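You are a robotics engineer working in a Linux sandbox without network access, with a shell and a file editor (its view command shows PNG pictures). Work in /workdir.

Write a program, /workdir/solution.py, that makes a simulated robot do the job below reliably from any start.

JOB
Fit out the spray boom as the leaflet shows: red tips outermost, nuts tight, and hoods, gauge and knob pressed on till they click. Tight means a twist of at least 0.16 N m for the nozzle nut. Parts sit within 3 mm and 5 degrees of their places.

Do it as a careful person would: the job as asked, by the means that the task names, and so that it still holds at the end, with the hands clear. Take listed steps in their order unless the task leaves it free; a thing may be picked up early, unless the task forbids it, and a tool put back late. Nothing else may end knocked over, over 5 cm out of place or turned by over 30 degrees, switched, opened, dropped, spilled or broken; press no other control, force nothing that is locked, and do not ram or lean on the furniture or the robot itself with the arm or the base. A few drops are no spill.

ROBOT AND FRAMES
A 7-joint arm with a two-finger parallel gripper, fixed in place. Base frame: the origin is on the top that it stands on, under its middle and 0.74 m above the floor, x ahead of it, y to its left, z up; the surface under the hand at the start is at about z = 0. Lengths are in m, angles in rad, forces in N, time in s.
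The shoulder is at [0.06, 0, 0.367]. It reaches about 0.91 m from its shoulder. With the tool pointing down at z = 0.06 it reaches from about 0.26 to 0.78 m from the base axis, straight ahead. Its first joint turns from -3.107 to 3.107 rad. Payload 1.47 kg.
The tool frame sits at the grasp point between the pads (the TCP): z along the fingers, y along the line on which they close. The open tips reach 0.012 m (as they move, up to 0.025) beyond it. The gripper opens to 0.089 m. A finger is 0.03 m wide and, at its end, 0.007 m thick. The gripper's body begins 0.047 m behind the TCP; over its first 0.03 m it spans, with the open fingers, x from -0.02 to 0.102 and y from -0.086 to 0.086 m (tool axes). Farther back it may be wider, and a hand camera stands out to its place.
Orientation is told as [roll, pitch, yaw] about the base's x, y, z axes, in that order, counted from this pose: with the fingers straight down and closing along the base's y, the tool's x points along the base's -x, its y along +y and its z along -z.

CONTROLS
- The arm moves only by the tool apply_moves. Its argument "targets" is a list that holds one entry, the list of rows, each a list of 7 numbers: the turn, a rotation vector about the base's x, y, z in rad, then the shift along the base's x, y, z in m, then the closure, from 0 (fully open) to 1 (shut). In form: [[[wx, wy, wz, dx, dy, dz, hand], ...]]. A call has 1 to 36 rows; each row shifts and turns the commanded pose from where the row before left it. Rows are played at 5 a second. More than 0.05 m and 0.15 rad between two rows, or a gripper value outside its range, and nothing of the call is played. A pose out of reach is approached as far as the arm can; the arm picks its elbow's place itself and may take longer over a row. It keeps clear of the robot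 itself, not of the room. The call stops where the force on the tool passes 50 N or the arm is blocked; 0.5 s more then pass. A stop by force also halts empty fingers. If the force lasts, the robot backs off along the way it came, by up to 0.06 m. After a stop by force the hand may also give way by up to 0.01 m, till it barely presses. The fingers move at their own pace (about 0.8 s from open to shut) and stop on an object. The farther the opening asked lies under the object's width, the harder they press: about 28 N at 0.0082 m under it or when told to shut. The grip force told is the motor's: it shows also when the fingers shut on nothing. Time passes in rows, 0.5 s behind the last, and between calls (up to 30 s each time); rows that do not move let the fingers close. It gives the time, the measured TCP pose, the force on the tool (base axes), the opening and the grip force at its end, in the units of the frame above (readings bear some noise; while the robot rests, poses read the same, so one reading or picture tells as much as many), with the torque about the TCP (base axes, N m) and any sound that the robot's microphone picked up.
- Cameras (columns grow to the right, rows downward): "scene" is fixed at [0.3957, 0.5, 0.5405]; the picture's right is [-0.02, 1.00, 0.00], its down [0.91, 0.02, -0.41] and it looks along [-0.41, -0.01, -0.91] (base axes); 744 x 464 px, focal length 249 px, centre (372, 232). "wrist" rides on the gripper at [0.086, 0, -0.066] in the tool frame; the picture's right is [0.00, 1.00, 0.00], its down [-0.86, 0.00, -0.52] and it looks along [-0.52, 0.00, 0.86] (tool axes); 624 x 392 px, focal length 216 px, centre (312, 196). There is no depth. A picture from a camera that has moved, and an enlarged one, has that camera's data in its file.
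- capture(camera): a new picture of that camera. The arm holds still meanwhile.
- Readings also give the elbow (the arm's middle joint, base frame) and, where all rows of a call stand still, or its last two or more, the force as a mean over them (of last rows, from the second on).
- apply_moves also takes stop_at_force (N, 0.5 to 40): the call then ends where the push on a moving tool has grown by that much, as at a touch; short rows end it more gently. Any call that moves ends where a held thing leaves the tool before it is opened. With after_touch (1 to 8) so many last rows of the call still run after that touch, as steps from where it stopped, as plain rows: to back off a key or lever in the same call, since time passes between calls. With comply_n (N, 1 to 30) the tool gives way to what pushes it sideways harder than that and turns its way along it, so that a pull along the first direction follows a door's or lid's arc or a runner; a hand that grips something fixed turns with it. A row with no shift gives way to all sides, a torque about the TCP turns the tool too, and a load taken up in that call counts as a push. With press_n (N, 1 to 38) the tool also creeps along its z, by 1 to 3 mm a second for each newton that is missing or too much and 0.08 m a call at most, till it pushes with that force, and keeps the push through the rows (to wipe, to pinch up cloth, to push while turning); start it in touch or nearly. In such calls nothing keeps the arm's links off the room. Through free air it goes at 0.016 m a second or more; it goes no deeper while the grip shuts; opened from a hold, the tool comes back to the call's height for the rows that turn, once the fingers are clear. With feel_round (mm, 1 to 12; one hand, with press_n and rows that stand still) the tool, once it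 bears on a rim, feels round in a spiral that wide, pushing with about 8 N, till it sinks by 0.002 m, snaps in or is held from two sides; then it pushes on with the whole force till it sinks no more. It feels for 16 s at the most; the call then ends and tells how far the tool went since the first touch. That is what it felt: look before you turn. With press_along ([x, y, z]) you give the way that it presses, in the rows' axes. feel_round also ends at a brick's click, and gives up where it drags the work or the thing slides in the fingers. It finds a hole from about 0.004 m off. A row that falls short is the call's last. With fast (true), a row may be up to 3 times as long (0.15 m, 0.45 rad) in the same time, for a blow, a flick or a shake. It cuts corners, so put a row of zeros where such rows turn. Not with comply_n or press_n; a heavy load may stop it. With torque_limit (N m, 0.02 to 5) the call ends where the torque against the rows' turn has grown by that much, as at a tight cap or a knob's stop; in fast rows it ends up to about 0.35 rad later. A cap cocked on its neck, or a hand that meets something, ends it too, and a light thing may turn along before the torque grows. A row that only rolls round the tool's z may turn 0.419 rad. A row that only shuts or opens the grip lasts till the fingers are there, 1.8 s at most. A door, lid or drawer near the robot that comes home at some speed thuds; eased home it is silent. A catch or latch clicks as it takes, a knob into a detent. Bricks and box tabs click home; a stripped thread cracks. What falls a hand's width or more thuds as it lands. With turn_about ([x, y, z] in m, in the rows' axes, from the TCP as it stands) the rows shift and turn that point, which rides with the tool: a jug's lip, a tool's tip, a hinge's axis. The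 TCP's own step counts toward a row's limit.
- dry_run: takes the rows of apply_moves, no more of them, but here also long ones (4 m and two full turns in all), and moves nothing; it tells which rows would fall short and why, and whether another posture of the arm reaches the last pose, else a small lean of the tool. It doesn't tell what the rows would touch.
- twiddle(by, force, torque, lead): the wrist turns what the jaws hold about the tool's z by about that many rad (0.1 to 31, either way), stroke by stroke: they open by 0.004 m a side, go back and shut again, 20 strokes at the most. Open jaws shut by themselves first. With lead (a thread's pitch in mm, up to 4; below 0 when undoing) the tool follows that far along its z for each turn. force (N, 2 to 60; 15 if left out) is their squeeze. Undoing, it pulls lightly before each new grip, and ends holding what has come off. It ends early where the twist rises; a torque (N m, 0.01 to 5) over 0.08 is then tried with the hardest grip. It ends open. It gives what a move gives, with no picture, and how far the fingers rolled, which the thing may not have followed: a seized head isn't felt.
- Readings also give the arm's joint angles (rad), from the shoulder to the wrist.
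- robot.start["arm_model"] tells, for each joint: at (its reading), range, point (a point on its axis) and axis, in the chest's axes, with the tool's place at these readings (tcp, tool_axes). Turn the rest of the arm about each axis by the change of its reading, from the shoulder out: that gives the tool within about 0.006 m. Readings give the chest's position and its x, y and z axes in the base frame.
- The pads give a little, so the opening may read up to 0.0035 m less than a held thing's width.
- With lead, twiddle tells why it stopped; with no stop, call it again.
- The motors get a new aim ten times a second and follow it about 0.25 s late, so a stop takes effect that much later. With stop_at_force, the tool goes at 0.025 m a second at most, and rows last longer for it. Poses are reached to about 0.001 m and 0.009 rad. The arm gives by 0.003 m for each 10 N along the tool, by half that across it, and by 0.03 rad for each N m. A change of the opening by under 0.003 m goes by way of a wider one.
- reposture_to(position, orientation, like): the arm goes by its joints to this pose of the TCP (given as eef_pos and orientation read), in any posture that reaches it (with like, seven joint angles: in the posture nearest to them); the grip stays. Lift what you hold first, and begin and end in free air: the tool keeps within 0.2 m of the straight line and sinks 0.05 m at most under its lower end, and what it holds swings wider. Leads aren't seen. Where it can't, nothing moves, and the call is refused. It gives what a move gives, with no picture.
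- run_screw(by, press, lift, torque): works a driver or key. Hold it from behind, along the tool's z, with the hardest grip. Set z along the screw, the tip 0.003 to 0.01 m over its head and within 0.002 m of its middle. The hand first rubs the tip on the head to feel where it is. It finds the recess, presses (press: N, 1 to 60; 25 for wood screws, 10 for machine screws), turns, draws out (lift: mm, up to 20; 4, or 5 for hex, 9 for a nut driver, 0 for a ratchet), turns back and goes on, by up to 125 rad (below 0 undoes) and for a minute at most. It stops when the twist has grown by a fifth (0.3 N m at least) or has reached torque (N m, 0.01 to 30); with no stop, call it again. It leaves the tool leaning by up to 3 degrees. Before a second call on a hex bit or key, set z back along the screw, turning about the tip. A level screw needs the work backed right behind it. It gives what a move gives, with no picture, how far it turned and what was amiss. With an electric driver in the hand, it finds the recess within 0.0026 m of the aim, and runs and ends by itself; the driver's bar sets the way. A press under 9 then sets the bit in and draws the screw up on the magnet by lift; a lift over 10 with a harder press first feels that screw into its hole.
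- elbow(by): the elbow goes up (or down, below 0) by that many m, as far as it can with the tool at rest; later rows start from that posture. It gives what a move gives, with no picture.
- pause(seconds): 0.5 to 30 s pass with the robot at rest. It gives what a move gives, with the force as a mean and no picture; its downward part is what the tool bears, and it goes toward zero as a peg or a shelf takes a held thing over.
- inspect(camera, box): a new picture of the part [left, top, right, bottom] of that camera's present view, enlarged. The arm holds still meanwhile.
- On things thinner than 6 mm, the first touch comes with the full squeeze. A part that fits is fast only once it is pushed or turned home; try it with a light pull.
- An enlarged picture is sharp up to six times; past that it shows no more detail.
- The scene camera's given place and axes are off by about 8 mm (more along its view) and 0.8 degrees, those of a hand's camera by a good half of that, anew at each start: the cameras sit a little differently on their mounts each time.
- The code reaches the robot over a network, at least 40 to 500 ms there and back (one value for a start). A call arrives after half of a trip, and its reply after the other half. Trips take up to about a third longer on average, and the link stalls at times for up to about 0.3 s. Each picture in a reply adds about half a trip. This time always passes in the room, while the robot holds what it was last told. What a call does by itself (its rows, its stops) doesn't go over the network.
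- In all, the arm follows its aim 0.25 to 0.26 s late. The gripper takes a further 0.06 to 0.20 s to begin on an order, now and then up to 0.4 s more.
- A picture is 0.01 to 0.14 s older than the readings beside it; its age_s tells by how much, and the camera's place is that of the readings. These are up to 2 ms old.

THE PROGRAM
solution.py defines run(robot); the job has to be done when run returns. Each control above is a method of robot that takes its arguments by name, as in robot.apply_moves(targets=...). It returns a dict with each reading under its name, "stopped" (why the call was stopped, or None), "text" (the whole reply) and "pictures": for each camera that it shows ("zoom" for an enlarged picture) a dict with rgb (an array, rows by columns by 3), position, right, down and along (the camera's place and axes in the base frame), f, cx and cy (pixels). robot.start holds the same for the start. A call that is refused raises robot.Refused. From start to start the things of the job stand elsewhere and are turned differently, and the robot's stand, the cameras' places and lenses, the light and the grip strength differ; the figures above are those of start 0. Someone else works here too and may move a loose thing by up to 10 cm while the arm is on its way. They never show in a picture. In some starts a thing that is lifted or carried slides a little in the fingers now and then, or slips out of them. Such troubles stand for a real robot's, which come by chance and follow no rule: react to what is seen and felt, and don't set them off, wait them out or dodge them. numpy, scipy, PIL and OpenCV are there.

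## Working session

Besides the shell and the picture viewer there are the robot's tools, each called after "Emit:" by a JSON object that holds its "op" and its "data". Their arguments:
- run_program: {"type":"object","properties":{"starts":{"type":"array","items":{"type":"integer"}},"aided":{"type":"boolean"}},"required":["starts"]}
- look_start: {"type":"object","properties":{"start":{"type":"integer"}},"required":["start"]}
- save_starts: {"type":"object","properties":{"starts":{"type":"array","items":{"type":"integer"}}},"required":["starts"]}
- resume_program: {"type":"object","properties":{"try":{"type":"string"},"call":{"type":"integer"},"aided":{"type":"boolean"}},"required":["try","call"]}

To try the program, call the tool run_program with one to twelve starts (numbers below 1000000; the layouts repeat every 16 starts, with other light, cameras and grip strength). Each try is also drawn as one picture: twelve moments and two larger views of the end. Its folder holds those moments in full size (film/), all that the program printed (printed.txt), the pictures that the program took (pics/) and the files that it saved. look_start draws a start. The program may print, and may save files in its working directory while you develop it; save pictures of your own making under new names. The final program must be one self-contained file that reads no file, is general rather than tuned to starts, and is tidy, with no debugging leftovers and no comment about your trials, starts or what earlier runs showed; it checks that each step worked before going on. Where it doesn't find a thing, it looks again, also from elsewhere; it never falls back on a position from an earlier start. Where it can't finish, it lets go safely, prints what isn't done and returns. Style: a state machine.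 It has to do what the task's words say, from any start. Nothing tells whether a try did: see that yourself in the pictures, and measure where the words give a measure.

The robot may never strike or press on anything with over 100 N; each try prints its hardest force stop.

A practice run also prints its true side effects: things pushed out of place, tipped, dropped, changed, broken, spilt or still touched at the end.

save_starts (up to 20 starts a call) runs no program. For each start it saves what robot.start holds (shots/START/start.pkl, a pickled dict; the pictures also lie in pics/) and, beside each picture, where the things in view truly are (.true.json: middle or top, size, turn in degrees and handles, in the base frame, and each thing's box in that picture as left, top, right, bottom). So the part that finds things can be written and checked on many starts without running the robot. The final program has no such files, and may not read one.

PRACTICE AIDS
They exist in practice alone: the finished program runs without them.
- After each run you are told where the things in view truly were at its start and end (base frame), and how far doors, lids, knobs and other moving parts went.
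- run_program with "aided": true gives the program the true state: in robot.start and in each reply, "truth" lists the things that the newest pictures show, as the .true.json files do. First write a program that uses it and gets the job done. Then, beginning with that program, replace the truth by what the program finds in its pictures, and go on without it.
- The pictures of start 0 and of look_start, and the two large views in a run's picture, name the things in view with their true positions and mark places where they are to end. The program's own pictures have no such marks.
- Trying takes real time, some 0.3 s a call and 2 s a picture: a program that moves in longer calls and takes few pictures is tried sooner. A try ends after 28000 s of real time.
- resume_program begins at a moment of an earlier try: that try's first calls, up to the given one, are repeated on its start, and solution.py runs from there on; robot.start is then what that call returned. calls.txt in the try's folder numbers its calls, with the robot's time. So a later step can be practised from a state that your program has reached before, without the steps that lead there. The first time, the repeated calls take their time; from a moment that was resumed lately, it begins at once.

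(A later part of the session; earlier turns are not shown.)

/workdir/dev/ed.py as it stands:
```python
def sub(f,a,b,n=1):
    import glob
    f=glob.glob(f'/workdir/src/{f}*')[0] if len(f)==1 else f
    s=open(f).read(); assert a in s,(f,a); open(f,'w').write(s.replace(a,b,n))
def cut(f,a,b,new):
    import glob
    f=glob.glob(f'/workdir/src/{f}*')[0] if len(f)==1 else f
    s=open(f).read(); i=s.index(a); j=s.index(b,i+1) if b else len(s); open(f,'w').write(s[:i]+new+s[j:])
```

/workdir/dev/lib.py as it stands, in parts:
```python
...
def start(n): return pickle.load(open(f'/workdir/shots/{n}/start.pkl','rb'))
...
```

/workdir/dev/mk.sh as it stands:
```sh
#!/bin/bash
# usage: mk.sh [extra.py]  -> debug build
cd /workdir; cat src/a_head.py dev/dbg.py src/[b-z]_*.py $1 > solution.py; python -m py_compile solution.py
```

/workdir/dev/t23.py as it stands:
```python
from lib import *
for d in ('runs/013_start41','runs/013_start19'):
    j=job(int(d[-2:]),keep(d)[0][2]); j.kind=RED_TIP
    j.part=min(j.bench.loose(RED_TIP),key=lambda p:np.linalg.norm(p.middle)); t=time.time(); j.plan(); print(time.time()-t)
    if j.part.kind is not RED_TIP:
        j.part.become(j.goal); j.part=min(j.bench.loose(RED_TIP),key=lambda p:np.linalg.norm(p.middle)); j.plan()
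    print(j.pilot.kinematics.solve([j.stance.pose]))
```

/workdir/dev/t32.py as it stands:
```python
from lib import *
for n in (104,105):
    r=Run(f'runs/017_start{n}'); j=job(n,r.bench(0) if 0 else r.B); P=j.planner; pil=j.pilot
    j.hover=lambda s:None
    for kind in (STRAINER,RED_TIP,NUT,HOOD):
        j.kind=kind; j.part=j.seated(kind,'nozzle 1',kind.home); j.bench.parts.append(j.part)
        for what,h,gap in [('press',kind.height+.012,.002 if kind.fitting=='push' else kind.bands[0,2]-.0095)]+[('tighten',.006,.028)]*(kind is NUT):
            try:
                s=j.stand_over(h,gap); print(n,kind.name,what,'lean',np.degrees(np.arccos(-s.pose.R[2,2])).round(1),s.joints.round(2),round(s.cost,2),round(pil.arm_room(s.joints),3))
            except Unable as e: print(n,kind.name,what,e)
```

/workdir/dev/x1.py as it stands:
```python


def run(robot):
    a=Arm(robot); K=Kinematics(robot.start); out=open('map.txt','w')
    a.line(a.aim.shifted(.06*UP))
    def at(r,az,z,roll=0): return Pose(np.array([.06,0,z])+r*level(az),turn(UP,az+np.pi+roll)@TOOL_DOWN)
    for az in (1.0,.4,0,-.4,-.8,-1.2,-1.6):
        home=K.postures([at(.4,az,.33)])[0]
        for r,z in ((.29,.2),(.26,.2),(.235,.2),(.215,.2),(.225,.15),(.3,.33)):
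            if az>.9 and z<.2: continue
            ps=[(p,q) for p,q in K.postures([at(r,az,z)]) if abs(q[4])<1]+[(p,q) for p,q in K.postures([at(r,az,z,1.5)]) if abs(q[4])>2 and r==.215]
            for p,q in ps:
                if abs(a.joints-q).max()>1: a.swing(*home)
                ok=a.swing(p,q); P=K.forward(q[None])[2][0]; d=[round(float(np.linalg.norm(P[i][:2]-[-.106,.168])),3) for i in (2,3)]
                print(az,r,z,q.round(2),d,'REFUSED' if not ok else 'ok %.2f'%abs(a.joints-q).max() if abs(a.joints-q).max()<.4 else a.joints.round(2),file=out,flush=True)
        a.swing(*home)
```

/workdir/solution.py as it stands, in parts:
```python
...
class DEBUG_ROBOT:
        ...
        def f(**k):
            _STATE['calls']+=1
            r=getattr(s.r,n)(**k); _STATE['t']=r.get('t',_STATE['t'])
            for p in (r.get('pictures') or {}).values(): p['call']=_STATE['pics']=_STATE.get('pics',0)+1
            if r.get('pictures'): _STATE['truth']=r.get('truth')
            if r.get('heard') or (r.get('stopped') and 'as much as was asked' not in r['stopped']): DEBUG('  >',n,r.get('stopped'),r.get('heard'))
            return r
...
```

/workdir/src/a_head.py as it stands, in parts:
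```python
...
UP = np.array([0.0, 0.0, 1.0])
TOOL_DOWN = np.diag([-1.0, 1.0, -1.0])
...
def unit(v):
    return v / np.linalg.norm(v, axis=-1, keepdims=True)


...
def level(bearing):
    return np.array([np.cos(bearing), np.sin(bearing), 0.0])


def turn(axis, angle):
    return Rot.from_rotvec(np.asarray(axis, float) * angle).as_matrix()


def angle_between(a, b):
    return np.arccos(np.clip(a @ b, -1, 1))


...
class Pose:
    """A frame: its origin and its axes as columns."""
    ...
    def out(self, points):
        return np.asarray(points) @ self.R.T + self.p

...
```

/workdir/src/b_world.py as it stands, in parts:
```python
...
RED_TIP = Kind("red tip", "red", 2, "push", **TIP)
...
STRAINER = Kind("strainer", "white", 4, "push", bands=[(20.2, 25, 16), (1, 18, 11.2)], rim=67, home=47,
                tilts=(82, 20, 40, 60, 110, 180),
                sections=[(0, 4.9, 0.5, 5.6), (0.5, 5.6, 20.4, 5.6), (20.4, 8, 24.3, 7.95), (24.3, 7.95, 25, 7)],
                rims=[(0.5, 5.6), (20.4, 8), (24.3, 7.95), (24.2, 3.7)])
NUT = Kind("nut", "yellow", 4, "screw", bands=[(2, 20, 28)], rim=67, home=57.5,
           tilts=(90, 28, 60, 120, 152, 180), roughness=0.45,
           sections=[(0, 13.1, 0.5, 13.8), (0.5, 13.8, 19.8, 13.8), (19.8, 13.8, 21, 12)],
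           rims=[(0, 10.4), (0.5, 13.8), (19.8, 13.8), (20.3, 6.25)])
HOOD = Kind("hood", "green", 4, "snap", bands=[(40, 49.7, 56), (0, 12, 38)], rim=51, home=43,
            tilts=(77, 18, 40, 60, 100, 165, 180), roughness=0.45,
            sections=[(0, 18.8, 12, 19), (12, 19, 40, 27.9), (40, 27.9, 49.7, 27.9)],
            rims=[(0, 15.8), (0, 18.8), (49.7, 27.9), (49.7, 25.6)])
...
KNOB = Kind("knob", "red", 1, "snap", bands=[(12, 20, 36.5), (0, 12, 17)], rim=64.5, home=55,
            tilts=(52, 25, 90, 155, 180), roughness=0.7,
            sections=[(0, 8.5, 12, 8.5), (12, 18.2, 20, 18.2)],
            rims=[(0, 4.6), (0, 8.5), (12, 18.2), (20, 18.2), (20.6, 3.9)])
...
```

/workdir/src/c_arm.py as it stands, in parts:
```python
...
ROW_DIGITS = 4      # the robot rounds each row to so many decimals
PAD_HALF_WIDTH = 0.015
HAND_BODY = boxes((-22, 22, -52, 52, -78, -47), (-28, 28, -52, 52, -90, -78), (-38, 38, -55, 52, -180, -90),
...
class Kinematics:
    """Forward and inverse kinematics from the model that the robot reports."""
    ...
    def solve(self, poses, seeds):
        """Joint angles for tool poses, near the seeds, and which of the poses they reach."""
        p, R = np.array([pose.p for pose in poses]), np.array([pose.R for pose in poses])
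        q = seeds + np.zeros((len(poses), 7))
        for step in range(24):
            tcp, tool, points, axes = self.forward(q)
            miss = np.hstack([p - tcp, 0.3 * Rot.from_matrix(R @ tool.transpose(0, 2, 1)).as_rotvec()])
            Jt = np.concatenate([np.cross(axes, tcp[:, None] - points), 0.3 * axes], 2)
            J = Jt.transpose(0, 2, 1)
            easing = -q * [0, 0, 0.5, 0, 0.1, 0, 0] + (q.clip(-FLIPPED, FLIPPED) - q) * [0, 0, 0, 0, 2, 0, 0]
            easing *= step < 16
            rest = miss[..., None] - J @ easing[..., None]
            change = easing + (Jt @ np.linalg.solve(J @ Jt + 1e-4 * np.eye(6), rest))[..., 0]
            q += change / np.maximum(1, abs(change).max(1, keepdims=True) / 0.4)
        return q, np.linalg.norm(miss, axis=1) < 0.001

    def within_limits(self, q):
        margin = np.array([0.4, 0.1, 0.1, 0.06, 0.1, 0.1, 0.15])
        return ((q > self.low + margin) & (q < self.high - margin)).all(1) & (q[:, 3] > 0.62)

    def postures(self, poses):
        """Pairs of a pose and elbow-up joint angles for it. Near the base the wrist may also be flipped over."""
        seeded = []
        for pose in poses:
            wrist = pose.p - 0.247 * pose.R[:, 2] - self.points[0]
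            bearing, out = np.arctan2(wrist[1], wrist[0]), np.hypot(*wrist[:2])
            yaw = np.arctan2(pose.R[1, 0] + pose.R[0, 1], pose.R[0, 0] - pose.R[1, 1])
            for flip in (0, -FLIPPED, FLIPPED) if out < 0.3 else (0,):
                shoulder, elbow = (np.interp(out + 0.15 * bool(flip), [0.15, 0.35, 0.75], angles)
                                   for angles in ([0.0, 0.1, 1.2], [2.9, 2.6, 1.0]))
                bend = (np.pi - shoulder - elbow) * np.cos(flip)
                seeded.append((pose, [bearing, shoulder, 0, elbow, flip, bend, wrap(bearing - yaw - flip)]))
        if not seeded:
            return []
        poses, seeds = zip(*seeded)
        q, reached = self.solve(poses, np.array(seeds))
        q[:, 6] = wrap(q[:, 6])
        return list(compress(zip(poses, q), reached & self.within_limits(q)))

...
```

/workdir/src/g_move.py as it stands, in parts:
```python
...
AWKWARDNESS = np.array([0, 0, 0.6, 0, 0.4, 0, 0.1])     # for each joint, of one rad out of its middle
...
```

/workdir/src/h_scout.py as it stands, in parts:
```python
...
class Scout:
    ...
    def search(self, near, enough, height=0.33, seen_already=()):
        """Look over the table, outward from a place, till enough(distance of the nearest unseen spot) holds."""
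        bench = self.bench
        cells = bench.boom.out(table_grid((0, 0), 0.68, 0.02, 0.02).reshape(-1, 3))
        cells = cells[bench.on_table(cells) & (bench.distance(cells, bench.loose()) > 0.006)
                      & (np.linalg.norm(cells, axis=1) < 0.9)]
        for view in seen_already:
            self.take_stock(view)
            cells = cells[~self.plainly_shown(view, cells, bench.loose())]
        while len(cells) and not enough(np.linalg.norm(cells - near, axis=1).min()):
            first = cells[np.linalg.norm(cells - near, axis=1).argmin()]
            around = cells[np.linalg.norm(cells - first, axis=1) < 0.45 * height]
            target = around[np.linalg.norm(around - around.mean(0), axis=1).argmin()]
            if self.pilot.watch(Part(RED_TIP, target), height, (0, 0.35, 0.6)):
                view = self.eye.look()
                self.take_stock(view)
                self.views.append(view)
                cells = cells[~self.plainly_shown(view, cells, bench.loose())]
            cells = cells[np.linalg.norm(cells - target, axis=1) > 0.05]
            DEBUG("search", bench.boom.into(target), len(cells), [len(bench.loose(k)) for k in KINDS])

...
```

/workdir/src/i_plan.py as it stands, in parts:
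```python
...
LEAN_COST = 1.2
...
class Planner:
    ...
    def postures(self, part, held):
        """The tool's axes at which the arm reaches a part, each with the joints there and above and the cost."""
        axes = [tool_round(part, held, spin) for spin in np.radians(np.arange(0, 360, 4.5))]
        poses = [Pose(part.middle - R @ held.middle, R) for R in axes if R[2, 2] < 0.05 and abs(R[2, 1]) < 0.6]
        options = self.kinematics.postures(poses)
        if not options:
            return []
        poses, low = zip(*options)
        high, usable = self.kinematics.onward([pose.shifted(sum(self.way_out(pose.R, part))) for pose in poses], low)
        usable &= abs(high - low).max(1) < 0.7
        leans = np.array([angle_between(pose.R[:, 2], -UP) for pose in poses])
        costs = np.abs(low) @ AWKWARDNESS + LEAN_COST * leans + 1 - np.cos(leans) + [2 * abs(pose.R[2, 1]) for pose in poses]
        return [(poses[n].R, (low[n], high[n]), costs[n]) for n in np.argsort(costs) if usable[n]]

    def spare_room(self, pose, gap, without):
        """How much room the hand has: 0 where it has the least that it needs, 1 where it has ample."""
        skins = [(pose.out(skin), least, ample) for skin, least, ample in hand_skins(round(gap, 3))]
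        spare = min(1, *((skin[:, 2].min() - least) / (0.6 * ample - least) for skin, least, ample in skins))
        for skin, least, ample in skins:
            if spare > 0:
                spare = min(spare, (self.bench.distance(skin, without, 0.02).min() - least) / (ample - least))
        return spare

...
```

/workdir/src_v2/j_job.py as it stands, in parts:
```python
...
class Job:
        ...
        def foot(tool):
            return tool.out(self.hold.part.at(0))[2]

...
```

Emit:
{"op": "run_program", "data": {"starts": [121], "aided": true}}

```text
start 121: the program crashed; ended at 2 s after 1 calls; force stops 0; side effects: none; picture: runs/021_start121/film.png
truly, at the start (base frame, m): gauze strainer middle [0.42, 0.471, 0.013], turned 169.0 degrees; red spray tip middle [0.46, 0.199, 0.01], turned -53.0 degrees; gauze strainer middle [0.422, 0.359, 0.013], turned -154.0 degrees; blue spray tip middle [0.475, 0.396, 0.01], turned -6.0 degrees; gauze strainer middle [0.539, 0.414, 0.013], turned -80.0 degrees; blue spray tip middle [0.195, -0.248, 0.01], turned -178.0 degrees; gauze strainer middle [0.366, 0.292, 0.013], turned -104.0 degrees; nozzle nut middle [0.548, 0.297, 0.011], turned 47.0 degrees; drift hood middle [0.774, 0.312, 0.025], turned 13.0 degrees; nozzle nut middle [0.379, 0.149, 0.011], turned 13.0 degrees; drift hood middle [0.737, 0.208, 0.025], turned -150.0 degrees; nozzle nut middle [0.095, -0.307, 0.011], turned 31.0 degrees; drift hood middle [0.4, -0.299, 0.025], turned -103.0 degrees; nozzle nut middle [0.274, -0.289, 0.011], turned 98.0 degrees; drift hood middle [0.059, -0.236, 0.025], turned -51.0 degrees; pressure gauge middle [0.242, 0.196, 0.018], turned -97.0 degrees
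truly, at the end (base frame, m): gauze strainer middle [0.42, 0.471, 0.013], turned 169.0 degrees; red spray tip middle [0.46, 0.199, 0.01], turned -53.0 degrees; gauze strainer middle [0.422, 0.359, 0.013], turned -154.0 degrees; blue spray tip middle [0.475, 0.396, 0.01], turned -6.0 degrees; gauze strainer middle [0.539, 0.414, 0.013], turned -80.0 degrees; blue spray tip middle [0.195, -0.248, 0.01], turned -178.0 degrees; gauze strainer middle [0.366, 0.292, 0.013], turned -104.0 degrees; nozzle nut middle [0.548, 0.297, 0.011], turned 47.0 degrees; drift hood middle [0.774, 0.312, 0.025], turned 13.0 degrees; nozzle nut middle [0.379, 0.149, 0.011], turned 13.0 degrees; drift hood middle [0.737, 0.208, 0.025], turned -150.0 degrees; nozzle nut middle [0.095, -0.307, 0.011], turned 31.0 degrees; drift hood middle [0.4, -0.299, 0.025], turned -103.0 degrees; nozzle nut middle [0.274, -0.289, 0.011], turned 98.0 degrees; drift hood middle [0.059, -0.236, 0.025], turned -51.0 degrees; pressure gauge middle [0.242, 0.196, 0.018], turned -97.0 degrees
Traceback (most recent call last):
  File "solution.py", line 1907, in run
    home=K.postures([at(.4,az,.33)])[0]
         ~~~~~~~~~~^^^^^^^^^^^^^^^^^
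  File "solution.py", line 490, in postures
    q, reached = self.solve(poses, np.array(seeds))
                 ~~~~~~~~~~^^^^^^^^^^^^^^^^^^^^^^^^
  File "solution.py", line 464, in solve
    easing = -q * [0, 0, 0.5, 0, 0.1, 0, 0] + (q.clip(-FLIPPED, FLIPPED) - q) * [0, 0, 0, 0, 2, 0, 0]
                                                       ^^^^^^^
NameError: name 'FLIPPED' is not defined
```

```bash
cd /workdir && cat runs/021_start121/map.txt | tr -s ' '
```

```text
(no output)
```

```bash
cd /workdir && sed -i 's/^PAD_HALF_WIDTH = 0.015/FLIPPED = 2.6       # the fifth joint'"'"'s angle when the wrist is flipped over\nPAD_HALF_WIDTH = 0.015/' src/c_arm.py && cat > dev/names.py <<'E'
import dis,sys,builtins,types,re,ast
src=open('/workdir/solution.py').read(); code=compile(src,'solution.py','exec'); g={'__name__':'x'}
sys.modules['x']=types.ModuleType('x'); exec(code,g)
used=set(); attrs=set()
def walk(c):
    for i in dis.get_instructions(c):
        if i.opname in('LOAD_GLOBAL','LOAD_NAME'):
            used.add(i.argval)
            if i.opname=='LOAD_GLOBAL' and i.argval not in g and not hasattr(builtins,i.argval): print('UNDEFINED',c.co_name,i.argval)
        if i.opname in('LOAD_ATTR','LOAD_METHOD'): attrs.add(i.argval)
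    for k in c.co_consts:
        if isinstance(k,types.CodeType): walk(k)
walk(code)
un=[n for n in g if n not in used and not n.startswith(('_','DEBUG')) and n!='run']
un+=[f'{c.name}.{f.name}' for c in ast.parse(src).body if isinstance(c,ast.ClassDef) for f in c.body if isinstance(f,ast.FunctionDef) and f.name not in attrs and not f.name.startswith('_')]
if un: print('unused',un)
E
echo 'python dev/names.py' >> dev/mk.sh; dev/mk.sh dev/x1.py
```

```text
(no output)
```

Emit:
{"op": "run_program", "data": {"starts": [121], "aided": true}}

```text
start 121: the program ran to its end; ended at 62 s after 50 calls; force stops 0; side effects: none; picture: runs/022_start121/film.png
truly, at the start (base frame, m): gauze strainer middle [0.42, 0.471, 0.013], turned 169.0 degrees; red spray tip middle [0.46, 0.199, 0.01], turned -53.0 degrees; gauze strainer middle [0.422, 0.359, 0.013], turned -154.0 degrees; blue spray tip middle [0.475, 0.396, 0.01], turned -6.0 degrees; gauze strainer middle [0.539, 0.414, 0.013], turned -80.0 degrees; blue spray tip middle [0.195, -0.248, 0.01], turned -178.0 degrees; gauze strainer middle [0.366, 0.292, 0.013], turned -104.0 degrees; nozzle nut middle [0.548, 0.297, 0.011], turned 47.0 degrees; drift hood middle [0.774, 0.312, 0.025], turned 13.0 degrees; nozzle nut middle [0.379, 0.149, 0.011], turned 13.0 degrees; drift hood middle [0.737, 0.208, 0.025], turned -150.0 degrees; nozzle nut middle [0.095, -0.307, 0.011], turned 31.0 degrees; drift hood middle [0.4, -0.299, 0.025], turned -103.0 degrees; nozzle nut middle [0.274, -0.289, 0.011], turned 98.0 degrees; drift hood middle [0.059, -0.236, 0.025], turned -51.0 degrees; pressure gauge middle [0.242, 0.196, 0.018], turned -97.0 degrees
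truly, at the end (base frame, m): gauze strainer middle [0.42, 0.471, 0.013], turned 169.0 degrees; gauze strainer middle [0.422, 0.359, 0.013], turned -154.0 degrees; blue spray tip middle [0.195, -0.248, 0.01], turned -178.0 degrees; gauze strainer middle [0.366, 0.292, 0.013], turned -104.0 degrees; nozzle nut middle [0.548, 0.297, 0.011], turned 47.0 degrees; drift hood middle [0.774, 0.312, 0.025], turned 13.0 degrees; nozzle nut middle [0.379, 0.149, 0.011], turned 13.0 degrees; drift hood middle [0.737, 0.208, 0.025], turned -150.0 degrees; nozzle nut middle [0.095, -0.307, 0.011], turned 31.0 degrees; drift hood middle [0.4, -0.299, 0.025], turned -103.0 degrees; nozzle nut middle [0.274, -0.289, 0.011], turned 98.0 degrees; drift hood middle [0.059, -0.236, 0.025], turned -51.0 degrees; pressure gauge middle [0.242, 0.196, 0.018], turned -97.0 degrees; tap knob middle [0.23, -0.17, 0.01], turned 109.0 degrees
```

```bash
cd /workdir && cat runs/022_start121/map.txt | tr -s ' '
```

```text
1.0 0.29 0.2 [ 1. -0.41 -0. 2.84 0. 0.71 -0. ] [0.285, 0.259] ok 0.06
1.0 0.26 0.2 [ 1. -0.54 -0. 2.93 0. 0.75 -0. ] [0.307, 0.279] ok 0.03
1.0 0.235 0.2 [ 1. -0.67 -0. 3.01 0. 0.8 -0. ] [0.328, 0.301] ok 0.03
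1.0 0.215 0.2 [ 1. -0.79 -0. 3.07 0. 0.87 -0. ] [0.348, 0.321] ok 0.03
1.0 0.3 0.33 [ 1. -0.6 -0. 2.57 0. 1.17 -0. ] [0.316, 0.288] ok 0.00
0.4 0.29 0.2 [ 0.4 -0.41 -0. 2.84 0. 0.71 -0. ] [0.221, 0.22] ok 0.01
0.4 0.26 0.2 [ 0.4 -0.54 -0. 2.93 0. 0.75 -0. ] [0.228, 0.22] ok 0.00
0.4 0.235 0.2 [ 0.4 -0.67 -0. 3.01 0. 0.8 -0. ] [0.239, 0.226] ok 0.01
0.4 0.215 0.2 [ 0.4 -0.79 -0. 3.07 0. 0.87 -0. ] [0.251, 0.235] ok 0.01
0.4 0.225 0.15 [ 0.4 -0.5 -0. 3.1 0. 0.55 -0. ] [0.226, 0.219] ok 0.01
0.4 0.3 0.33 [ 0.4 -0.6 -0. 2.57 0. 1.17 -0. ] [0.233, 0.222] ok 0.01
0 0.29 0.2 [-0. -0.41 -0. 2.84 0. 0.71 -0. ] [0.175, 0.195] ok 0.01
0 0.26 0.2 [-0. -0.54 -0. 2.93 0. 0.75 -0. ] [0.168, 0.178] ok 0.01
0 0.235 0.2 [-0. -0.67 -0. 3.01 0. 0.8 -0. ] [0.169, 0.17] ok 0.01
0 0.215 0.2 [-0. -0.79 -0. 3.07 0. 0.87 -0. ] [0.173, 0.168] ok 0.01
0 0.225 0.15 [-0. -0.5 -0. 3.1 0. 0.55 -0. ] [0.17, 0.182] ok 0.00
0 0.3 0.33 [-0. -0.6 -0. 2.57 0. 1.17 -0. ] [0.168, 0.174] ok 0.00
-0.4 0.29 0.2 [-0.4 -0.41 -0. 2.84 0. 0.71 -0. ] [0.136, 0.176] ok 0.01
-0.4 0.26 0.2 [-0.4 -0.54 -0. 2.93 0. 0.75 -0. ] [0.112, 0.144] ok 0.01
-0.4 0.235 0.2 [-0.4 -0.67 -0. 3.01 0. 0.8 -0. ] [0.097, 0.118] ok 0.01
-0.4 0.215 0.2 [-0.4 -0.79 -0. 3.07 0. 0.87 -0. ] [0.09, 0.101] ok 0.01
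-0.4 0.225 0.15 [-0.4 -0.5 -0. 3.1 0. 0.55 -0. ] [0.118, 0.152] ok 0.02
-0.4 0.3 0.33 [-0.4 -0.6 -0. 2.57 0. 1.17 -0. ] [0.104, 0.132] ok 0.02
-0.8 0.29 0.2 [-0.8 -0.41 -0. 2.84 0. 0.71 -0. ] [0.121, 0.169] ok 0.02
-0.8 0.26 0.2 [-0.8 -0.54 -0. 2.93 0. 0.75 -0. ] [0.085, 0.13] ok 0.01
-0.8 0.235 0.2 [-0.8 -0.67 -0. 3.01 0. 0.8 -0. ] [0.054, 0.095] ok 0.01
-0.8 0.215 0.2 [-0.8 -0.79 -0. 3.07 0. 0.87 -0. ] [0.027, 0.064] ok 0.01
-0.8 0.225 0.15 [-0.8 -0.5 -0. 3.1 0. 0.55 -0. ] [0.095, 0.141] ok 0.00
-0.8 0.3 0.33 [-0.8 -0.6 -0. 2.57 0. 1.17 -0. ] [0.071, 0.114] ok 0.01
-1.2 0.29 0.2 [-1.2 -0.41 -0. 2.84 0. 0.71 -0. ] [0.138, 0.176] ok 0.02
-1.2 0.26 0.2 [-1.2 -0.54 -0. 2.93 0. 0.75 -0. ] [0.115, 0.145] ok 0.02
-1.2 0.235 0.2 [-1.2 -0.67 -0. 3.01 0. 0.8 -0. ] [0.1, 0.121] REFUSED
-1.2 0.215 0.2 [-1.2 -0.79 -0. 3.07 0. 0.86 -0. ] [0.095, 0.104] REFUSED
-1.2 0.225 0.15 [-1.2 -0.5 -0. 3.1 0. 0.55 -0. ] [0.121, 0.153] ok 0.03
-1.2 0.3 0.33 [-1.2 -0.6 -0. 2.57 0. 1.17 -0. ] [0.107, 0.134] ok 0.02
-1.6 0.29 0.2 [-1.6 -0.41 -0. 2.84 0. 0.71 -0. ] [0.178, 0.196] ok 0.02
-1.6 0.26 0.2 [-1.6 -0.54 -0. 2.93 0. 0.75 -0. ] [0.172, 0.18] ok 0.01
-1.6 0.235 0.2 [-1.6 -0.67 -0. 3.01 0. 0.8 -0. ] [0.172, 0.172] ok 0.02
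-1.6 0.215 0.2 [-1.6 -0.79 -0. 3.07 0. 0.86 -0. ] [0.177, 0.171] ok 0.02
-1.6 0.225 0.15 [-1.6 -0.5 -0. 3.1 0. 0.55 -0. ] [0.172, 0.184] ok 0.03
-1.6 0.3 0.33 [-1.6 -0.6 -0. 2.57 0. 1.17 -0. ] [0.171, 0.176] ok 0.06
```

View /workdir/runs/022_start121/film.png

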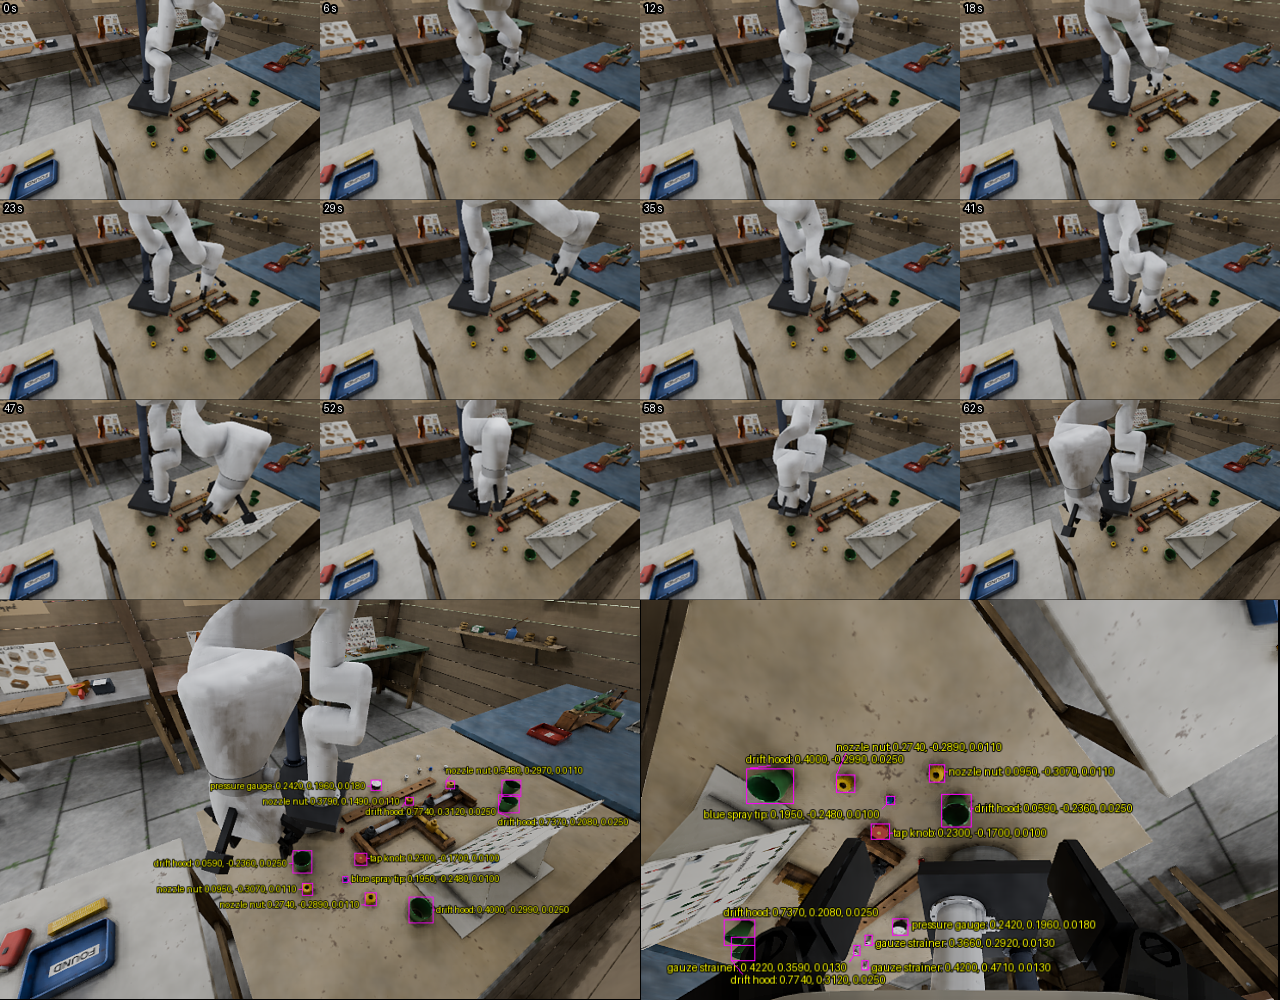

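```bash
cd /workdir && cat > dev/t33.py <<'E'
from lib import *
K=Kinematics(start(9))
def at(r,az,z,roll=0): return Pose(np.array([.06,0,z])+r*level(az),turn(UP,az+roll)@TOOL_DOWN)
for roll in (np.pi,0,1.5,-1.5):
    for p,q in K.postures([at(.203,-.4,.1,roll)]): print(roll,q.round(2),p.R[:,0].round(2))
K.within_limits=lambda q:np.ones(len(q),bool)
for p,q in K.postures([at(.203,-.4,.1,1.5)]): print(q.round(2))
for n in (0,6,8,9,10): print(n,start(n)['pictures']['scene']['position'])
E
python dev/t33.py
```

```text
3.141592653589793 [ 0.18  0.19 -0.71  2.69 -2.75 -0.33  2.64] [ 0.92 -0.39  0.  ]
3.141592653589793 [-0.98  0.19  0.71  2.69  2.75 -0.33 -2.64] [ 0.92 -0.39  0.  ]
0 [ 0.18  0.19 -0.71  2.69 -2.75 -0.33 -0.5 ] [-0.92  0.39  0.  ]
0 [-0.98  0.19  0.71  2.69  2.75 -0.33  0.5 ] [-0.92  0.39  0.  ]
1.5 [ 0.18  0.19 -0.71  2.69 -2.75 -0.33 -2.  ] [-0.45 -0.89  0.  ]
1.5 [-0.98  0.19  0.72  2.69  2.75 -0.33 -1.  ] [-0.45 -0.89  0.  ]
-1.5 [ 0.18  0.19 -0.72  2.69 -2.75 -0.33  1.  ] [0.32 0.95 0.  ]
-1.5 [-0.98  0.19  0.71  2.69  2.75 -0.33  2.  ] [0.32 0.95 0.  ]
[-0.4  -0.26 -0.    3.18  0.    0.22  1.64]
[ 0.18  0.19 -0.71  2.69 -2.75 -0.33 -2.  ]
[-0.98  0.19  0.72  2.69  2.75 -0.33 -1.  ]
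0 [0.3957 0.5    0.5405]
6 [ 0.0559 -0.4968  0.542 ]
8 [0.3942 0.6477 0.5416]
9 [ 0.3984 -0.4934  0.702 ]
10 [0.2204 0.6444 0.5412]
```

```bash
cd /workdir && cat > dev/t33.py <<'E'
from lib import *
K=Kinematics(start(9))
def at(r,az,z,roll=0): return Pose(np.array([.06,0,z])+r*level(az),turn(UP,az+roll)@TOOL_DOWN)
K.within_limits=lambda q:np.ones(len(q),bool)
for r in (.14,.2,.26):
  for z in (.03,.1,.15,.2,.3):
    print(r,z,*[q.round(2) for p,q in K.postures([at(r,0,z,1.5)]) if q[4]>1])
E
python dev/t33.py
```

```text
0.14 0.03 [ 0.77  0.36 -0.34  2.93  2.39  0.17 -0.3 ]
0.14 0.1 [-0.16  0.01  0.16  2.88  3.13 -0.25 -1.49]
0.14 0.15 [ 1.03 -0.36 -0.77  2.92  2.64 -0.55 -0.78]
0.14 0.2 [ 1.02 -0.6  -0.68  2.88  2.63 -0.82 -0.71]
0.14 0.3 [ 1.24 -0.93 -0.61  2.72  2.64 -1.29 -0.51]
0.2 0.03 [ 0.56  0.37 -0.19  2.81  2.04  0.08 -0.02]
0.2 0.1 [-0.59  0.18  0.72  2.7   2.76 -0.33 -1.01]
0.2 0.15 [ 0.16 -0.03 -0.15  2.67  3.13 -0.49 -1.49]
0.2 0.2 [ 1.02 -0.3  -0.85  2.66  2.8  -0.72 -1.04]
0.2 0.3 [ 1.19 -0.65 -0.78  2.53  2.66 -1.15 -0.76]
0.26 0.03 [-0.29  0.51  0.54  2.61  1.88 -0.26 -0.06]
0.26 0.1 [-0.49  0.33  0.63  2.49  2.66 -0.42 -0.95]
0.26 0.15 [-0.66  0.18  0.74  2.47  2.91 -0.55 -1.23]
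0.26 0.2 [-0.06  0.01  0.06  2.43  3.14 -0.7  -1.5 ]
0.26 0.3 [ 0.65 -0.19 -0.56  2.3   3.02 -1.01 -1.34]
```

```bash
cd /workdir/dev && python - <<'E'
from ed import *
sub('c','FLIPPED = 2.6 ','FLIPPED = 2.3 ')
sub('c','''            easing = -q * [0, 0, 0.5, 0, 0.1, 0, 0] + (q.clip(-FLIPPED, FLIPPED) - q) * [0, 0, 0, 0, 2, 0, 0]
            easing *= step < 16
''','''            easing = (step < 16) * np.where(flipped, (np.sign(q) * FLIPPED - q) * [0, 0, 0, 0, 1.5, 0, 0],
                                            -q * [0, 0, 0.5, 0, 0.1, 0, 0])
''')
sub('c','''        for step in range(24):
            tcp, tool''','''        flipped = abs(q[:, 4:5]) > 2
        for step in range(24):
            tcp, tool''')
cut('c','            for flip in (0, -FLIPPED','        if not seeded','''            shoulder, elbow = (np.interp(out, [0.15, 0.35, 0.75], angles) for angles in ([0, 0.1, 1.2], [2.9, 2.6, 1]))
            seeded.append((pose, [bearing, shoulder, 0, elbow, 0, np.pi - shoulder - elbow, bearing - yaw]))
            for side in (-1, 1) if out < 0.28 else ():
                seeded.append((pose, [bearing - 1.4 * side, 0.5, 1.7 * side, 2.7, FLIPPED * side, -0.6,
                                      bearing - yaw + FLIPPED * side]))
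''')
sub('c','''        return ((q > self.low + margin) & (q < self.high - margin)).all(1) & (q[:, 3] > 0.62)
''','''        stretched, elbow_at_mast = q[:, 3] < 0.62, (q[:, 0] < -0.9) & (q[:, 1] < -0.57)
        return ((q > self.low + margin) & (q < self.high - margin)).all(1) & ~stretched & ~elbow_at_mast
''')
E
cd .. && python dev/t33.py && python dev/t32.py && python dev/t23.py 2>&1 | grep PLAN
```

```text
0.14 0.03 [ 0.87  0.37 -0.4   2.94  2.35  0.2  -0.22]
0.14 0.1 [-1.49  0.25  1.85  2.99  2.3  -0.33 -0.32]
0.14 0.15 [-1.76  0.61  2.15  2.99  2.31 -0.71 -0.32]
0.14 0.2 [-1.71  0.93  2.24  2.95  2.34 -1.06 -0.24]
0.14 0.3 [-1.51  1.21  2.45  2.77  2.5  -1.5  -0.1 ]
0.2 0.03 [ 0.24  0.39  0.04  2.74  2.3  -0.02 -0.38]
0.2 0.1 [-1.02  0.31  1.28  2.77  2.3  -0.4  -0.46]
0.2 0.15 [-1.5   0.51  1.81  2.77  2.3  -0.69 -0.45]
0.2 0.2 [-1.61  0.74  2.01  2.74  2.31 -0.97 -0.41]
0.2 0.3 [-1.49  1.07  2.24  2.6   2.38 -1.44 -0.27]
0.26 0.03 [-0.14  0.5   0.34  2.52  2.3  -0.22 -0.51]
0.26 0.1 [-0.81  0.43  1.03  2.55  2.3  -0.5  -0.55]
0.26 0.15 [-1.2   0.52  1.47  2.55  2.3  -0.73 -0.55]
0.26 0.2 [-1.39  0.66  1.75  2.53  2.3  -0.95 -0.52]
0.26 0.3 [-1.41  0.94  2.05  2.4   2.32 -1.38 -0.42]
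104 strainer press lean 0.0 [ 0.31 -0.51  0.    3.08 -0.    0.57 -0.01] 0.0 0.05
104 red tip press lean 0.0 [ 0.31 -0.51  0.    3.08 -0.    0.57 -0.01] 0.0 0.05
104 nut press lean 0.0 [ 0.31 -0.6   0.    3.06 -0.    0.69 -0.01] 0.0 0.05
104 nut tighten lean 0.0 [ 0.31 -0.47  0.    3.08 -0.    0.53 -0.01] 0.0 0.05
104 hood press lean 0.0 [ 0.31 -0.74  0.    3.   -0.    0.88 -0.01] 0.0 0.05
105 strainer press lean 0.0 [-1.91  0.53  1.82  2.76  2.3  -0.72  0.02] 1.76 0.05
105 red tip press lean 0.0 [-1.91  0.53  1.82  2.76  2.3  -0.72  0.02] 1.86 0.05
105 nut press lean 0.0 [-1.97  0.63  1.92  2.75  2.3  -0.84  0.04] 1.81 0.05
105 nut tighten lean 2.0 [-1.79  0.51  1.71  2.73  2.3  -0.72  0.5 ] 1.62 0.05
105 hood press lean 0.0 [-1.99  0.8   2.04  2.72  2.3  -1.04  0.09] 1.89 0.05
  # PLAN red tip -> nozzle 1 tilt 0->0 slant -30 foot [ 6.1  0.  10.6] hc 1.15 lean 30 play 12 cost 2.63
```

```bash
cd /workdir/dev && python - <<'E'
from ed import *
cut('i','        usable &= abs(high - low)','    def spare_room','''        usable &= abs(high - low).max(1) < 1
        costs = np.abs(low) @ AWKWARDNESS + [self.pose_cost(pose) for pose in poses]
        return [(poses[n].R, (low[n], high[n]), costs[n]) for n in np.argsort(costs) if usable[n]]

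    def pose_cost(self, pose):
        """What speaks against a pose: a leaning hand, fingers at unequal heights, the camera close to the arm's foot."""
        lean = angle_between(pose.R[:, 2], -UP)
        from_foot = np.hypot(*(pose.out(self.pilot.eye.mount.p) - self.kinematics.points[0])[:2])
        return LEAN_COST * lean + 1 - np.cos(lean) + 2 * abs(pose.R[2, 1]) + 8 * max(0, 0.22 - from_foot)

''')
sub('h','''                      & (np.linalg.norm(cells, axis=1) < 0.9)]''','''                      & (np.linalg.norm(cells, axis=1) < 0.9) & (unit(cells)[:, 0] > -0.5)]''')
E
cd .. && python dev/t32.py | tail -5 && python dev/t23.py 2>&1 | cut -c1-150; cat > dev/x1.py <<'E'


LEAFLET={k:['nozzle 1'] for k in (STRAINER,RED_TIP,NUT,HOOD)}; LEAFLET[KNOB]=['tap']
STEPS = [(kind, seat) for kind, seats in LEAFLET.items() for seat in seats]
E
dev/mk.sh dev/x1.py
```

```text
105 strainer press lean 0.0 [-1.91  0.53  1.82  2.76  2.3  -0.72 -0.53] 1.81 0.05
105 red tip press lean 0.0 [-1.91  0.53  1.82  2.76  2.3  -0.72 -0.53] 1.92 0.05
105 nut press lean 0.0 [-1.97  0.63  1.92  2.75  2.3  -0.84 -0.51] 1.86 0.05
105 nut tighten lean 0.0 [-1.88  0.5   1.78  2.76  2.3  -0.68 -0.53] 1.61 0.05
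105 hood press lean 0.0 [-1.99  0.8   2.04  2.72  2.3  -1.04 -0.46] 1.94 0.05
  # plan red tip 4.4344
  # PLAN red tip -> nozzle 1 tilt 0->0 slant -12 foot [-3.5  0.  12. ] hc 1.37 lean 12 play 12 cost 2.79
107.76791262626648
Traceback (most recent call last):
  File "/workdir/dev/t23.py", line 7, in <module>
    print(j.pilot.kinematics.solve([j.stance.pose]))
          ~~~~~~~~~~~~~~~~~~~~~~~~^^^^^^^^^^^^^^^^^
TypeError: Kinematics.solve() missing 1 required positional argument: 'seeds'
```

Emit:
{"op": "run_program", "data": {"starts": [121,118], "aided": true}}

```text
start 121: the program ran to its end; ended at 658 s after 431 calls; force stops 0; side effects: none; picture: runs/023_start121/film.png
truly, at the start (base frame, m): gauze strainer middle [0.42, 0.471, 0.013], turned 169.0 degrees; red spray tip middle [0.46, 0.199, 0.01], turned -53.0 degrees; gauze strainer middle [0.422, 0.359, 0.013], turned -154.0 degrees; blue spray tip middle [0.475, 0.396, 0.01], turned -6.0 degrees; gauze strainer middle [0.539, 0.414, 0.013], turned -80.0 degrees; blue spray tip middle [0.195, -0.248, 0.01], turned -178.0 degrees; gauze strainer middle [0.366, 0.292, 0.013], turned -104.0 degrees; nozzle nut middle [0.548, 0.297, 0.011], turned 47.0 degrees; drift hood middle [0.774, 0.312, 0.025], turned 13.0 degrees; nozzle nut middle [0.379, 0.149, 0.011], turned 13.0 degrees; drift hood middle [0.737, 0.208, 0.025], turned -150.0 degrees; nozzle nut middle [0.095, -0.307, 0.011], turned 31.0 degrees; drift hood middle [0.4, -0.299, 0.025], turned -103.0 degrees; nozzle nut middle [0.274, -0.289, 0.011], turned 98.0 degrees; drift hood middle [0.059, -0.236, 0.025], turned -51.0 degrees; pressure gauge middle [0.242, 0.196, 0.018], turned -97.0 degrees
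truly, at the end (base frame, m): red spray tip middle [0.248, -0.079, 0.077], turned 67.0 degrees; blue spray tip middle [0.195, -0.248, 0.01], turned -178.0 degrees; gauze strainer middle [0.366, 0.292, 0.013], turned -104.0 degrees; nozzle nut middle [0.548, 0.297, 0.011], turned 47.0 degrees; drift hood middle [0.248, -0.078, 0.068], turned 161.0 degrees; nozzle nut middle [0.248, -0.078, 0.069], turned 35.0 degrees; drift hood middle [0.737, 0.208, 0.025], turned -150.0 degrees; nozzle nut middle [0.095, -0.307, 0.011], turned 31.0 degrees; drift hood middle [0.4, -0.299, 0.025], turned -103.0 degrees; nozzle nut middle [0.274, -0.289, 0.011], turned 98.0 degrees; drift hood middle [0.059, -0.236, 0.025], turned -51.0 degrees; pressure gauge middle [0.242, 0.196, 0.018], turned -97.0 degrees; tap knob middle [0.453, 0.014, 0.065], turned -93.0 degrees; boom pipe middle [0.441, 0.026, 0.041], turned -135.0 degrees; leaflet middle [0.6, -0.116, 0.133], turned -137.0 degrees
press: no clear way for the arm
insert: the part does not go in
[409] nudges knob 2
The boom is fitted out.

start 118: the program ran to its end; ended at 561 s after 385 calls; force stops 0; side effects: none; picture: runs/023_start118/film.png
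truly, at the start (base frame, m): gauze strainer middle [0.594, 0.248, 0.013], turned -33.0 degrees; red spray tip middle [0.375, -0.024, 0.01], turned -54.0 degrees; gauze strainer middle [0.294, 0.194, 0.013], turned 58.0 degrees; blue spray tip middle [0.405, 0.005, 0.01], turned -168.0 degrees; gauze strainer middle [0.457, 0.073, 0.013], turned 1.0 degrees; blue spray tip middle [0.123, -0.373, 0.01], turned 142.0 degrees; gauze strainer middle [0.481, 0.238, 0.013], turned 97.0 degrees; red spray tip middle [0.205, 0.044, 0.01], turned 107.0 degrees; nozzle nut middle [0.786, 0.015, 0.011], turned 27.0 degrees; drift hood middle [0.514, 0.157, 0.025], turned 90.0 degrees; nozzle nut middle [0.799, 0.137, 0.011], turned 156.0 degrees; drift hood middle [0.638, 0.121, 0.025], turned 158.0 degrees; nozzle nut middle [0.122, -0.29, 0.011], turned 143.0 degrees; drift hood middle [0.199, -0.364, 0.025], turned 139.0 degrees; nozzle nut middle [0.012, -0.344, 0.011], turned -32.0 degrees; drift hood middle [0.365, -0.482, 0.025], turned 18.0 degrees
truly, at the end (base frame, m): red spray tip middle [0.213, -0.254, 0.077], turned -64.0 degrees; blue spray tip middle [0.405, 0.005, 0.01], turned -168.0 degrees; blue spray tip middle [0.123, -0.373, 0.01], turned 142.0 degrees; red spray tip middle [0.205, 0.044, 0.01], turned 107.0 degrees; nozzle nut middle [0.786, 0.015, 0.011], turned 27.0 degrees; drift hood middle [0.213, -0.254, 0.068], turned 16.0 degrees; nozzle nut middle [0.799, 0.137, 0.011], turned 156.0 degrees; nozzle nut middle [0.122, -0.29, 0.011], turned 143.0 degrees; drift hood middle [0.199, -0.364, 0.025], turned 139.0 degrees; nozzle nut middle [0.213, -0.254, 0.069], turned -3.0 degrees; drift hood middle [0.365, -0.482, 0.025], turned 18.0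 degrees; pressure gauge middle [0.346, 0.155, 0.018], turned 81.0 degrees; tap knob middle [0.418, -0.162, 0.065], turned -13.0 degrees; boom pipe middle [0.405, -0.15, 0.041], turned -135.0 degrees; leaflet middle [0.592, -0.323, 0.133], turned -129.0 degrees
[363] nudges knob 6
The boom is fitted out.
```

```bash
cd /workdir && awk '/STEP strainer/{f=1} f' runs/023_start121/log.txt | grep -E "PLAN|OTHER|refused|TROUBLE|screw|proud|HELD|in hand|seat n|foot 0.0(68|63|47|6[01])|  >" | cut -c1-190; grep -E "OTHER|refused" runs/023_start118/log.txt | cut -c1-190;  awk '/STEP knob/{f=1} f' runs/023_start118/log.txt | grep -E "PLAN|HELD|in hand|seat |foot 0.061"| cut -c1-190
```

```text
[102 117] PLAN strainer -> nozzle 1 tilt 1->0 slant -6 foot [ 2.4  0.  18.5] hc 0.04 lean 7 play 12 cost 0.19
[114 133] refused [ 0.745  0.531  0.031  1.822  0.     0.902 -0.009] [ 1.1388  0.5399 -1.7133  2.7596 -2.3    -0.6249  0.6376] it found no way there; nothing moved
[116 136] refused [ 0.916  0.522 -0.813  2.286 -1.159  0.154  0.314] [ 1.1388  0.5399 -1.7133  2.7596 -2.3    -0.6249  0.6376] it found no way there; nothing moved
[121 140] HELD true-guess (tool) [ 0.4  0.3 -0.9] tilt 1
[121 140] in hand [0.2364 0.1743 0.0292] 0.7561 err [-0.3 -0.2 -0.9] tilt 1/1
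[121 140] seat nozzle 1 [0.0112 0.0175 0.    ]
[124 146] foot 0.0635 0.0642 [ 0.0561 -0.1101] [0.4, 1.1, 0.5]
[134 162] proud 0.0849 [0.5, -0.5, 2.3]
[150 179] PLAN red tip -> nozzle 1 tilt 0->0 slant -6 foot [15.3  0.   9.2] hc 1.23 lean 6 play 12 cost 0.37
[167 205] refused [0.428 0.311 0.016 2.22  0.155 0.656 1.066] [-1.6707  0.3403  1.6191  2.7631  2.3001 -0.61    2.6723] it found no way there; nothing moved
[172 212] HELD true-guess (tool) [-0.1  0.1 -0.1] tilt 0
[172 212] in hand [-0.1979 -0.0695  0.6226] 0.7823 err [-0.3 -0.4 -0.7] tilt 2/0
[172 212] seat nozzle 1 [-0.5971  0.9489  0.    ]
[175 218] foot 0.0685 0.0691 [0.3083 0.5286] [-0.6, 0.2, -0.3]
[179 222] TROUBLE Unable('no clear way for the arm') [ 0.2424 -0.088   0.1366] 0.024
[193 248] proud 0.2849 [1.0, -0.3, 0.4]
[225 283] PLAN nut -> nozzle 1 tilt 0->0 slant -6 foot [1.1 0.  5.9] hc 0.05 lean 6 play 12 cost 0.44
[243 308] HELD true-guess (tool) [ 0.5 -0.4 -0. ] tilt 0
[243 308] in hand [-0.7851  0.1803 -0.3188] 0.7428 err [-1.  -0.1  0.4] tilt 2/0
[243 308] seat nozzle 1 [-0.1971 -0.1258 -0.0001]
[246 316] foot 0.0635 0.0664 [ 0.8396 -0.5967] [-0.2, -0.2, 0.1]
[248 320] foot 0.0635 0.0642 [-0.3604  0.3033] [1.3, -0.3, -2.5]
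[261 407]   > twiddle the twist at the wrist rose to the torque asked for None
[261 407] screw 19.042 [ 0.2469 -0.0774  0.0878]
[269 422] proud 0.7006 [0.4, -0.1, 0.0]
[300 459] PLAN hood -> nozzle 1 tilt 0->0 slant -18 foot [13.9  0.  32.7] hc 0.10 lean 18 play 12 cost 0.76
[317 484] HELD true-guess (tool) [ 0.  -0.4 -0.1] tilt 0
[317 484] in hand [ 0.4163  0.0979 -0.6906] 0.8388 err [ 0.2 -0.6  0.5] tilt 0/0
[317 484] seat nozzle 1 [-0.4675 -0.1531  0.    ]
[320 495] foot 0.0475 0.0484 [0.9177 0.2177] [0.4, 0.2, -1.0]
[321 497]   > apply_moves None snap
[331 511] PLAN knob -> tap tilt 0->0 slant 0 foot [0.  0.  8.5] hc 0.08 lean 0 play 12 cost 0.14
[346 530] HELD true-guess (tool) [-0.4  0.1 -0.4] tilt 1
[346 530] in hand [-1.8929 -0.1411  0.6928] 0.6774 err [-1.5  0.1 -1.1] tilt 0/1
[349 536] foot 0.061 0.064 [ 0.8535 -0.2961] [-0.5, 0.7, 0.9]
[351 539] foot 0.061 0.0637 [-0.0465  0.9039] [-0.9, -0.4, 1.0]
[353 543] foot 0.061 0.0635 [ 0.3535 -0.5961] [0.0, 0.0, -0.1]
[355 547] foot 0.061 0.064 [1.3535 1.6039] [0.1, 0.3, 0.0]
[357 551] foot 0.061 0.0633 [-0.0465  0.6039] [-0.5, -0.9, 0.4]
[359 554] foot 0.061 0.0639 [1.7535 0.2039] [0.4, 0.8, -0.5]
[361 558] foot 0.061 0.0635 [-0.1465  1.1039] [0.8, -0.2, 0.5]
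[363 562] foot 0.061 0.0631 [-0.1465 -1.0961] [0.5, -0.3, 0.4]
[365 565] foot 0.061 0.0642 [1.9535 0.5039] [0.1, 0.6, 0.3]
[367 569] foot 0.061 0.0631 [-0.8465  0.9039] [-0.9, -0.4, 1.1]
[369 573] foot 0.061 0.064 [ 2.2535 -2.0961] [0.2, -0.7, 0.3]
[371 576] foot 0.061 0.064 [0.1535 1.3039] [-0.2, 0.1, 0.7]
[371 576] TROUBLE Unable('the part does not go in') [0.4537 0.0154 0.0971] 0.035
[386 598] PLAN knob -> tap tilt 0->0 slant 0 foot [0.  0.  8.5] hc 0.08 lean 0 play 12 cost 0.00
[401 617] HELD true-guess (tool) [0.  0.  0.2] tilt 1
[401 617] in hand [-0.5184  0.2011  0.5615] 0.675 err [-0.5 -0.3 -0.4] tilt 1/1
[404 624] foot 0.061 0.0635 [ 0.4091 -0.1794] [0.1, 0.1, 0.3]
[406 627] foot 0.061 0.0634 [ 0.2091 -0.2794] [-1.0, 0.1, 0.5]
[408 632] foot 0.061 0.0601 [ 0.8091 -0.3794] [-1.4, 0.1, 0.3]
[409 634]   > apply_moves None snap
[409 634] foot 0.047 0.0528 [ 1.0091 -0.1794] [-5.5, -0.3, 13.4]
[333 490] PLAN knob -> tap tilt 0->0 slant 0 foot [0.  0.  8.5] hc 0.08 lean 0 play 12 cost 0.42
[347 510] HELD true-guess (tool) [-0.4 -0.2  0.1] tilt 0
[347 510] in hand [-0.309  -0.2821  0.4528] 0.6616 err [ 0.1  0.  -0.4] tilt 0/0
[347 510] seat tap [-0.2471  0.8031  0.    ]
[350 516] foot 0.061 0.064 [ 0.2008 -0.0741] [0.0, -0.3, 0.9]
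[352 519] foot 0.061 0.0635 [0.3008 0.2259] [0.6, 1.1, 0.0]
[354 522] foot 0.061 0.0639 [ 0.2008 -0.1741] [0.4, -0.7, -0.2]
[356 526] foot 0.061 0.0633 [1.0008 0.6259] [0.0, 0.1, 0.1]
[358 529] foot 0.061 0.0647 [-0.9992 -0.1741] [-0.3, 0.5, -0.2]
[360 532] foot 0.061 0.0645 [ 0.9008 -0.7741] [-0.4, -0.4, -0.2]
[362 536] foot 0.061 0.0616 [0.1008 1.3259] [-0.2, 0.5, 0.3]
```

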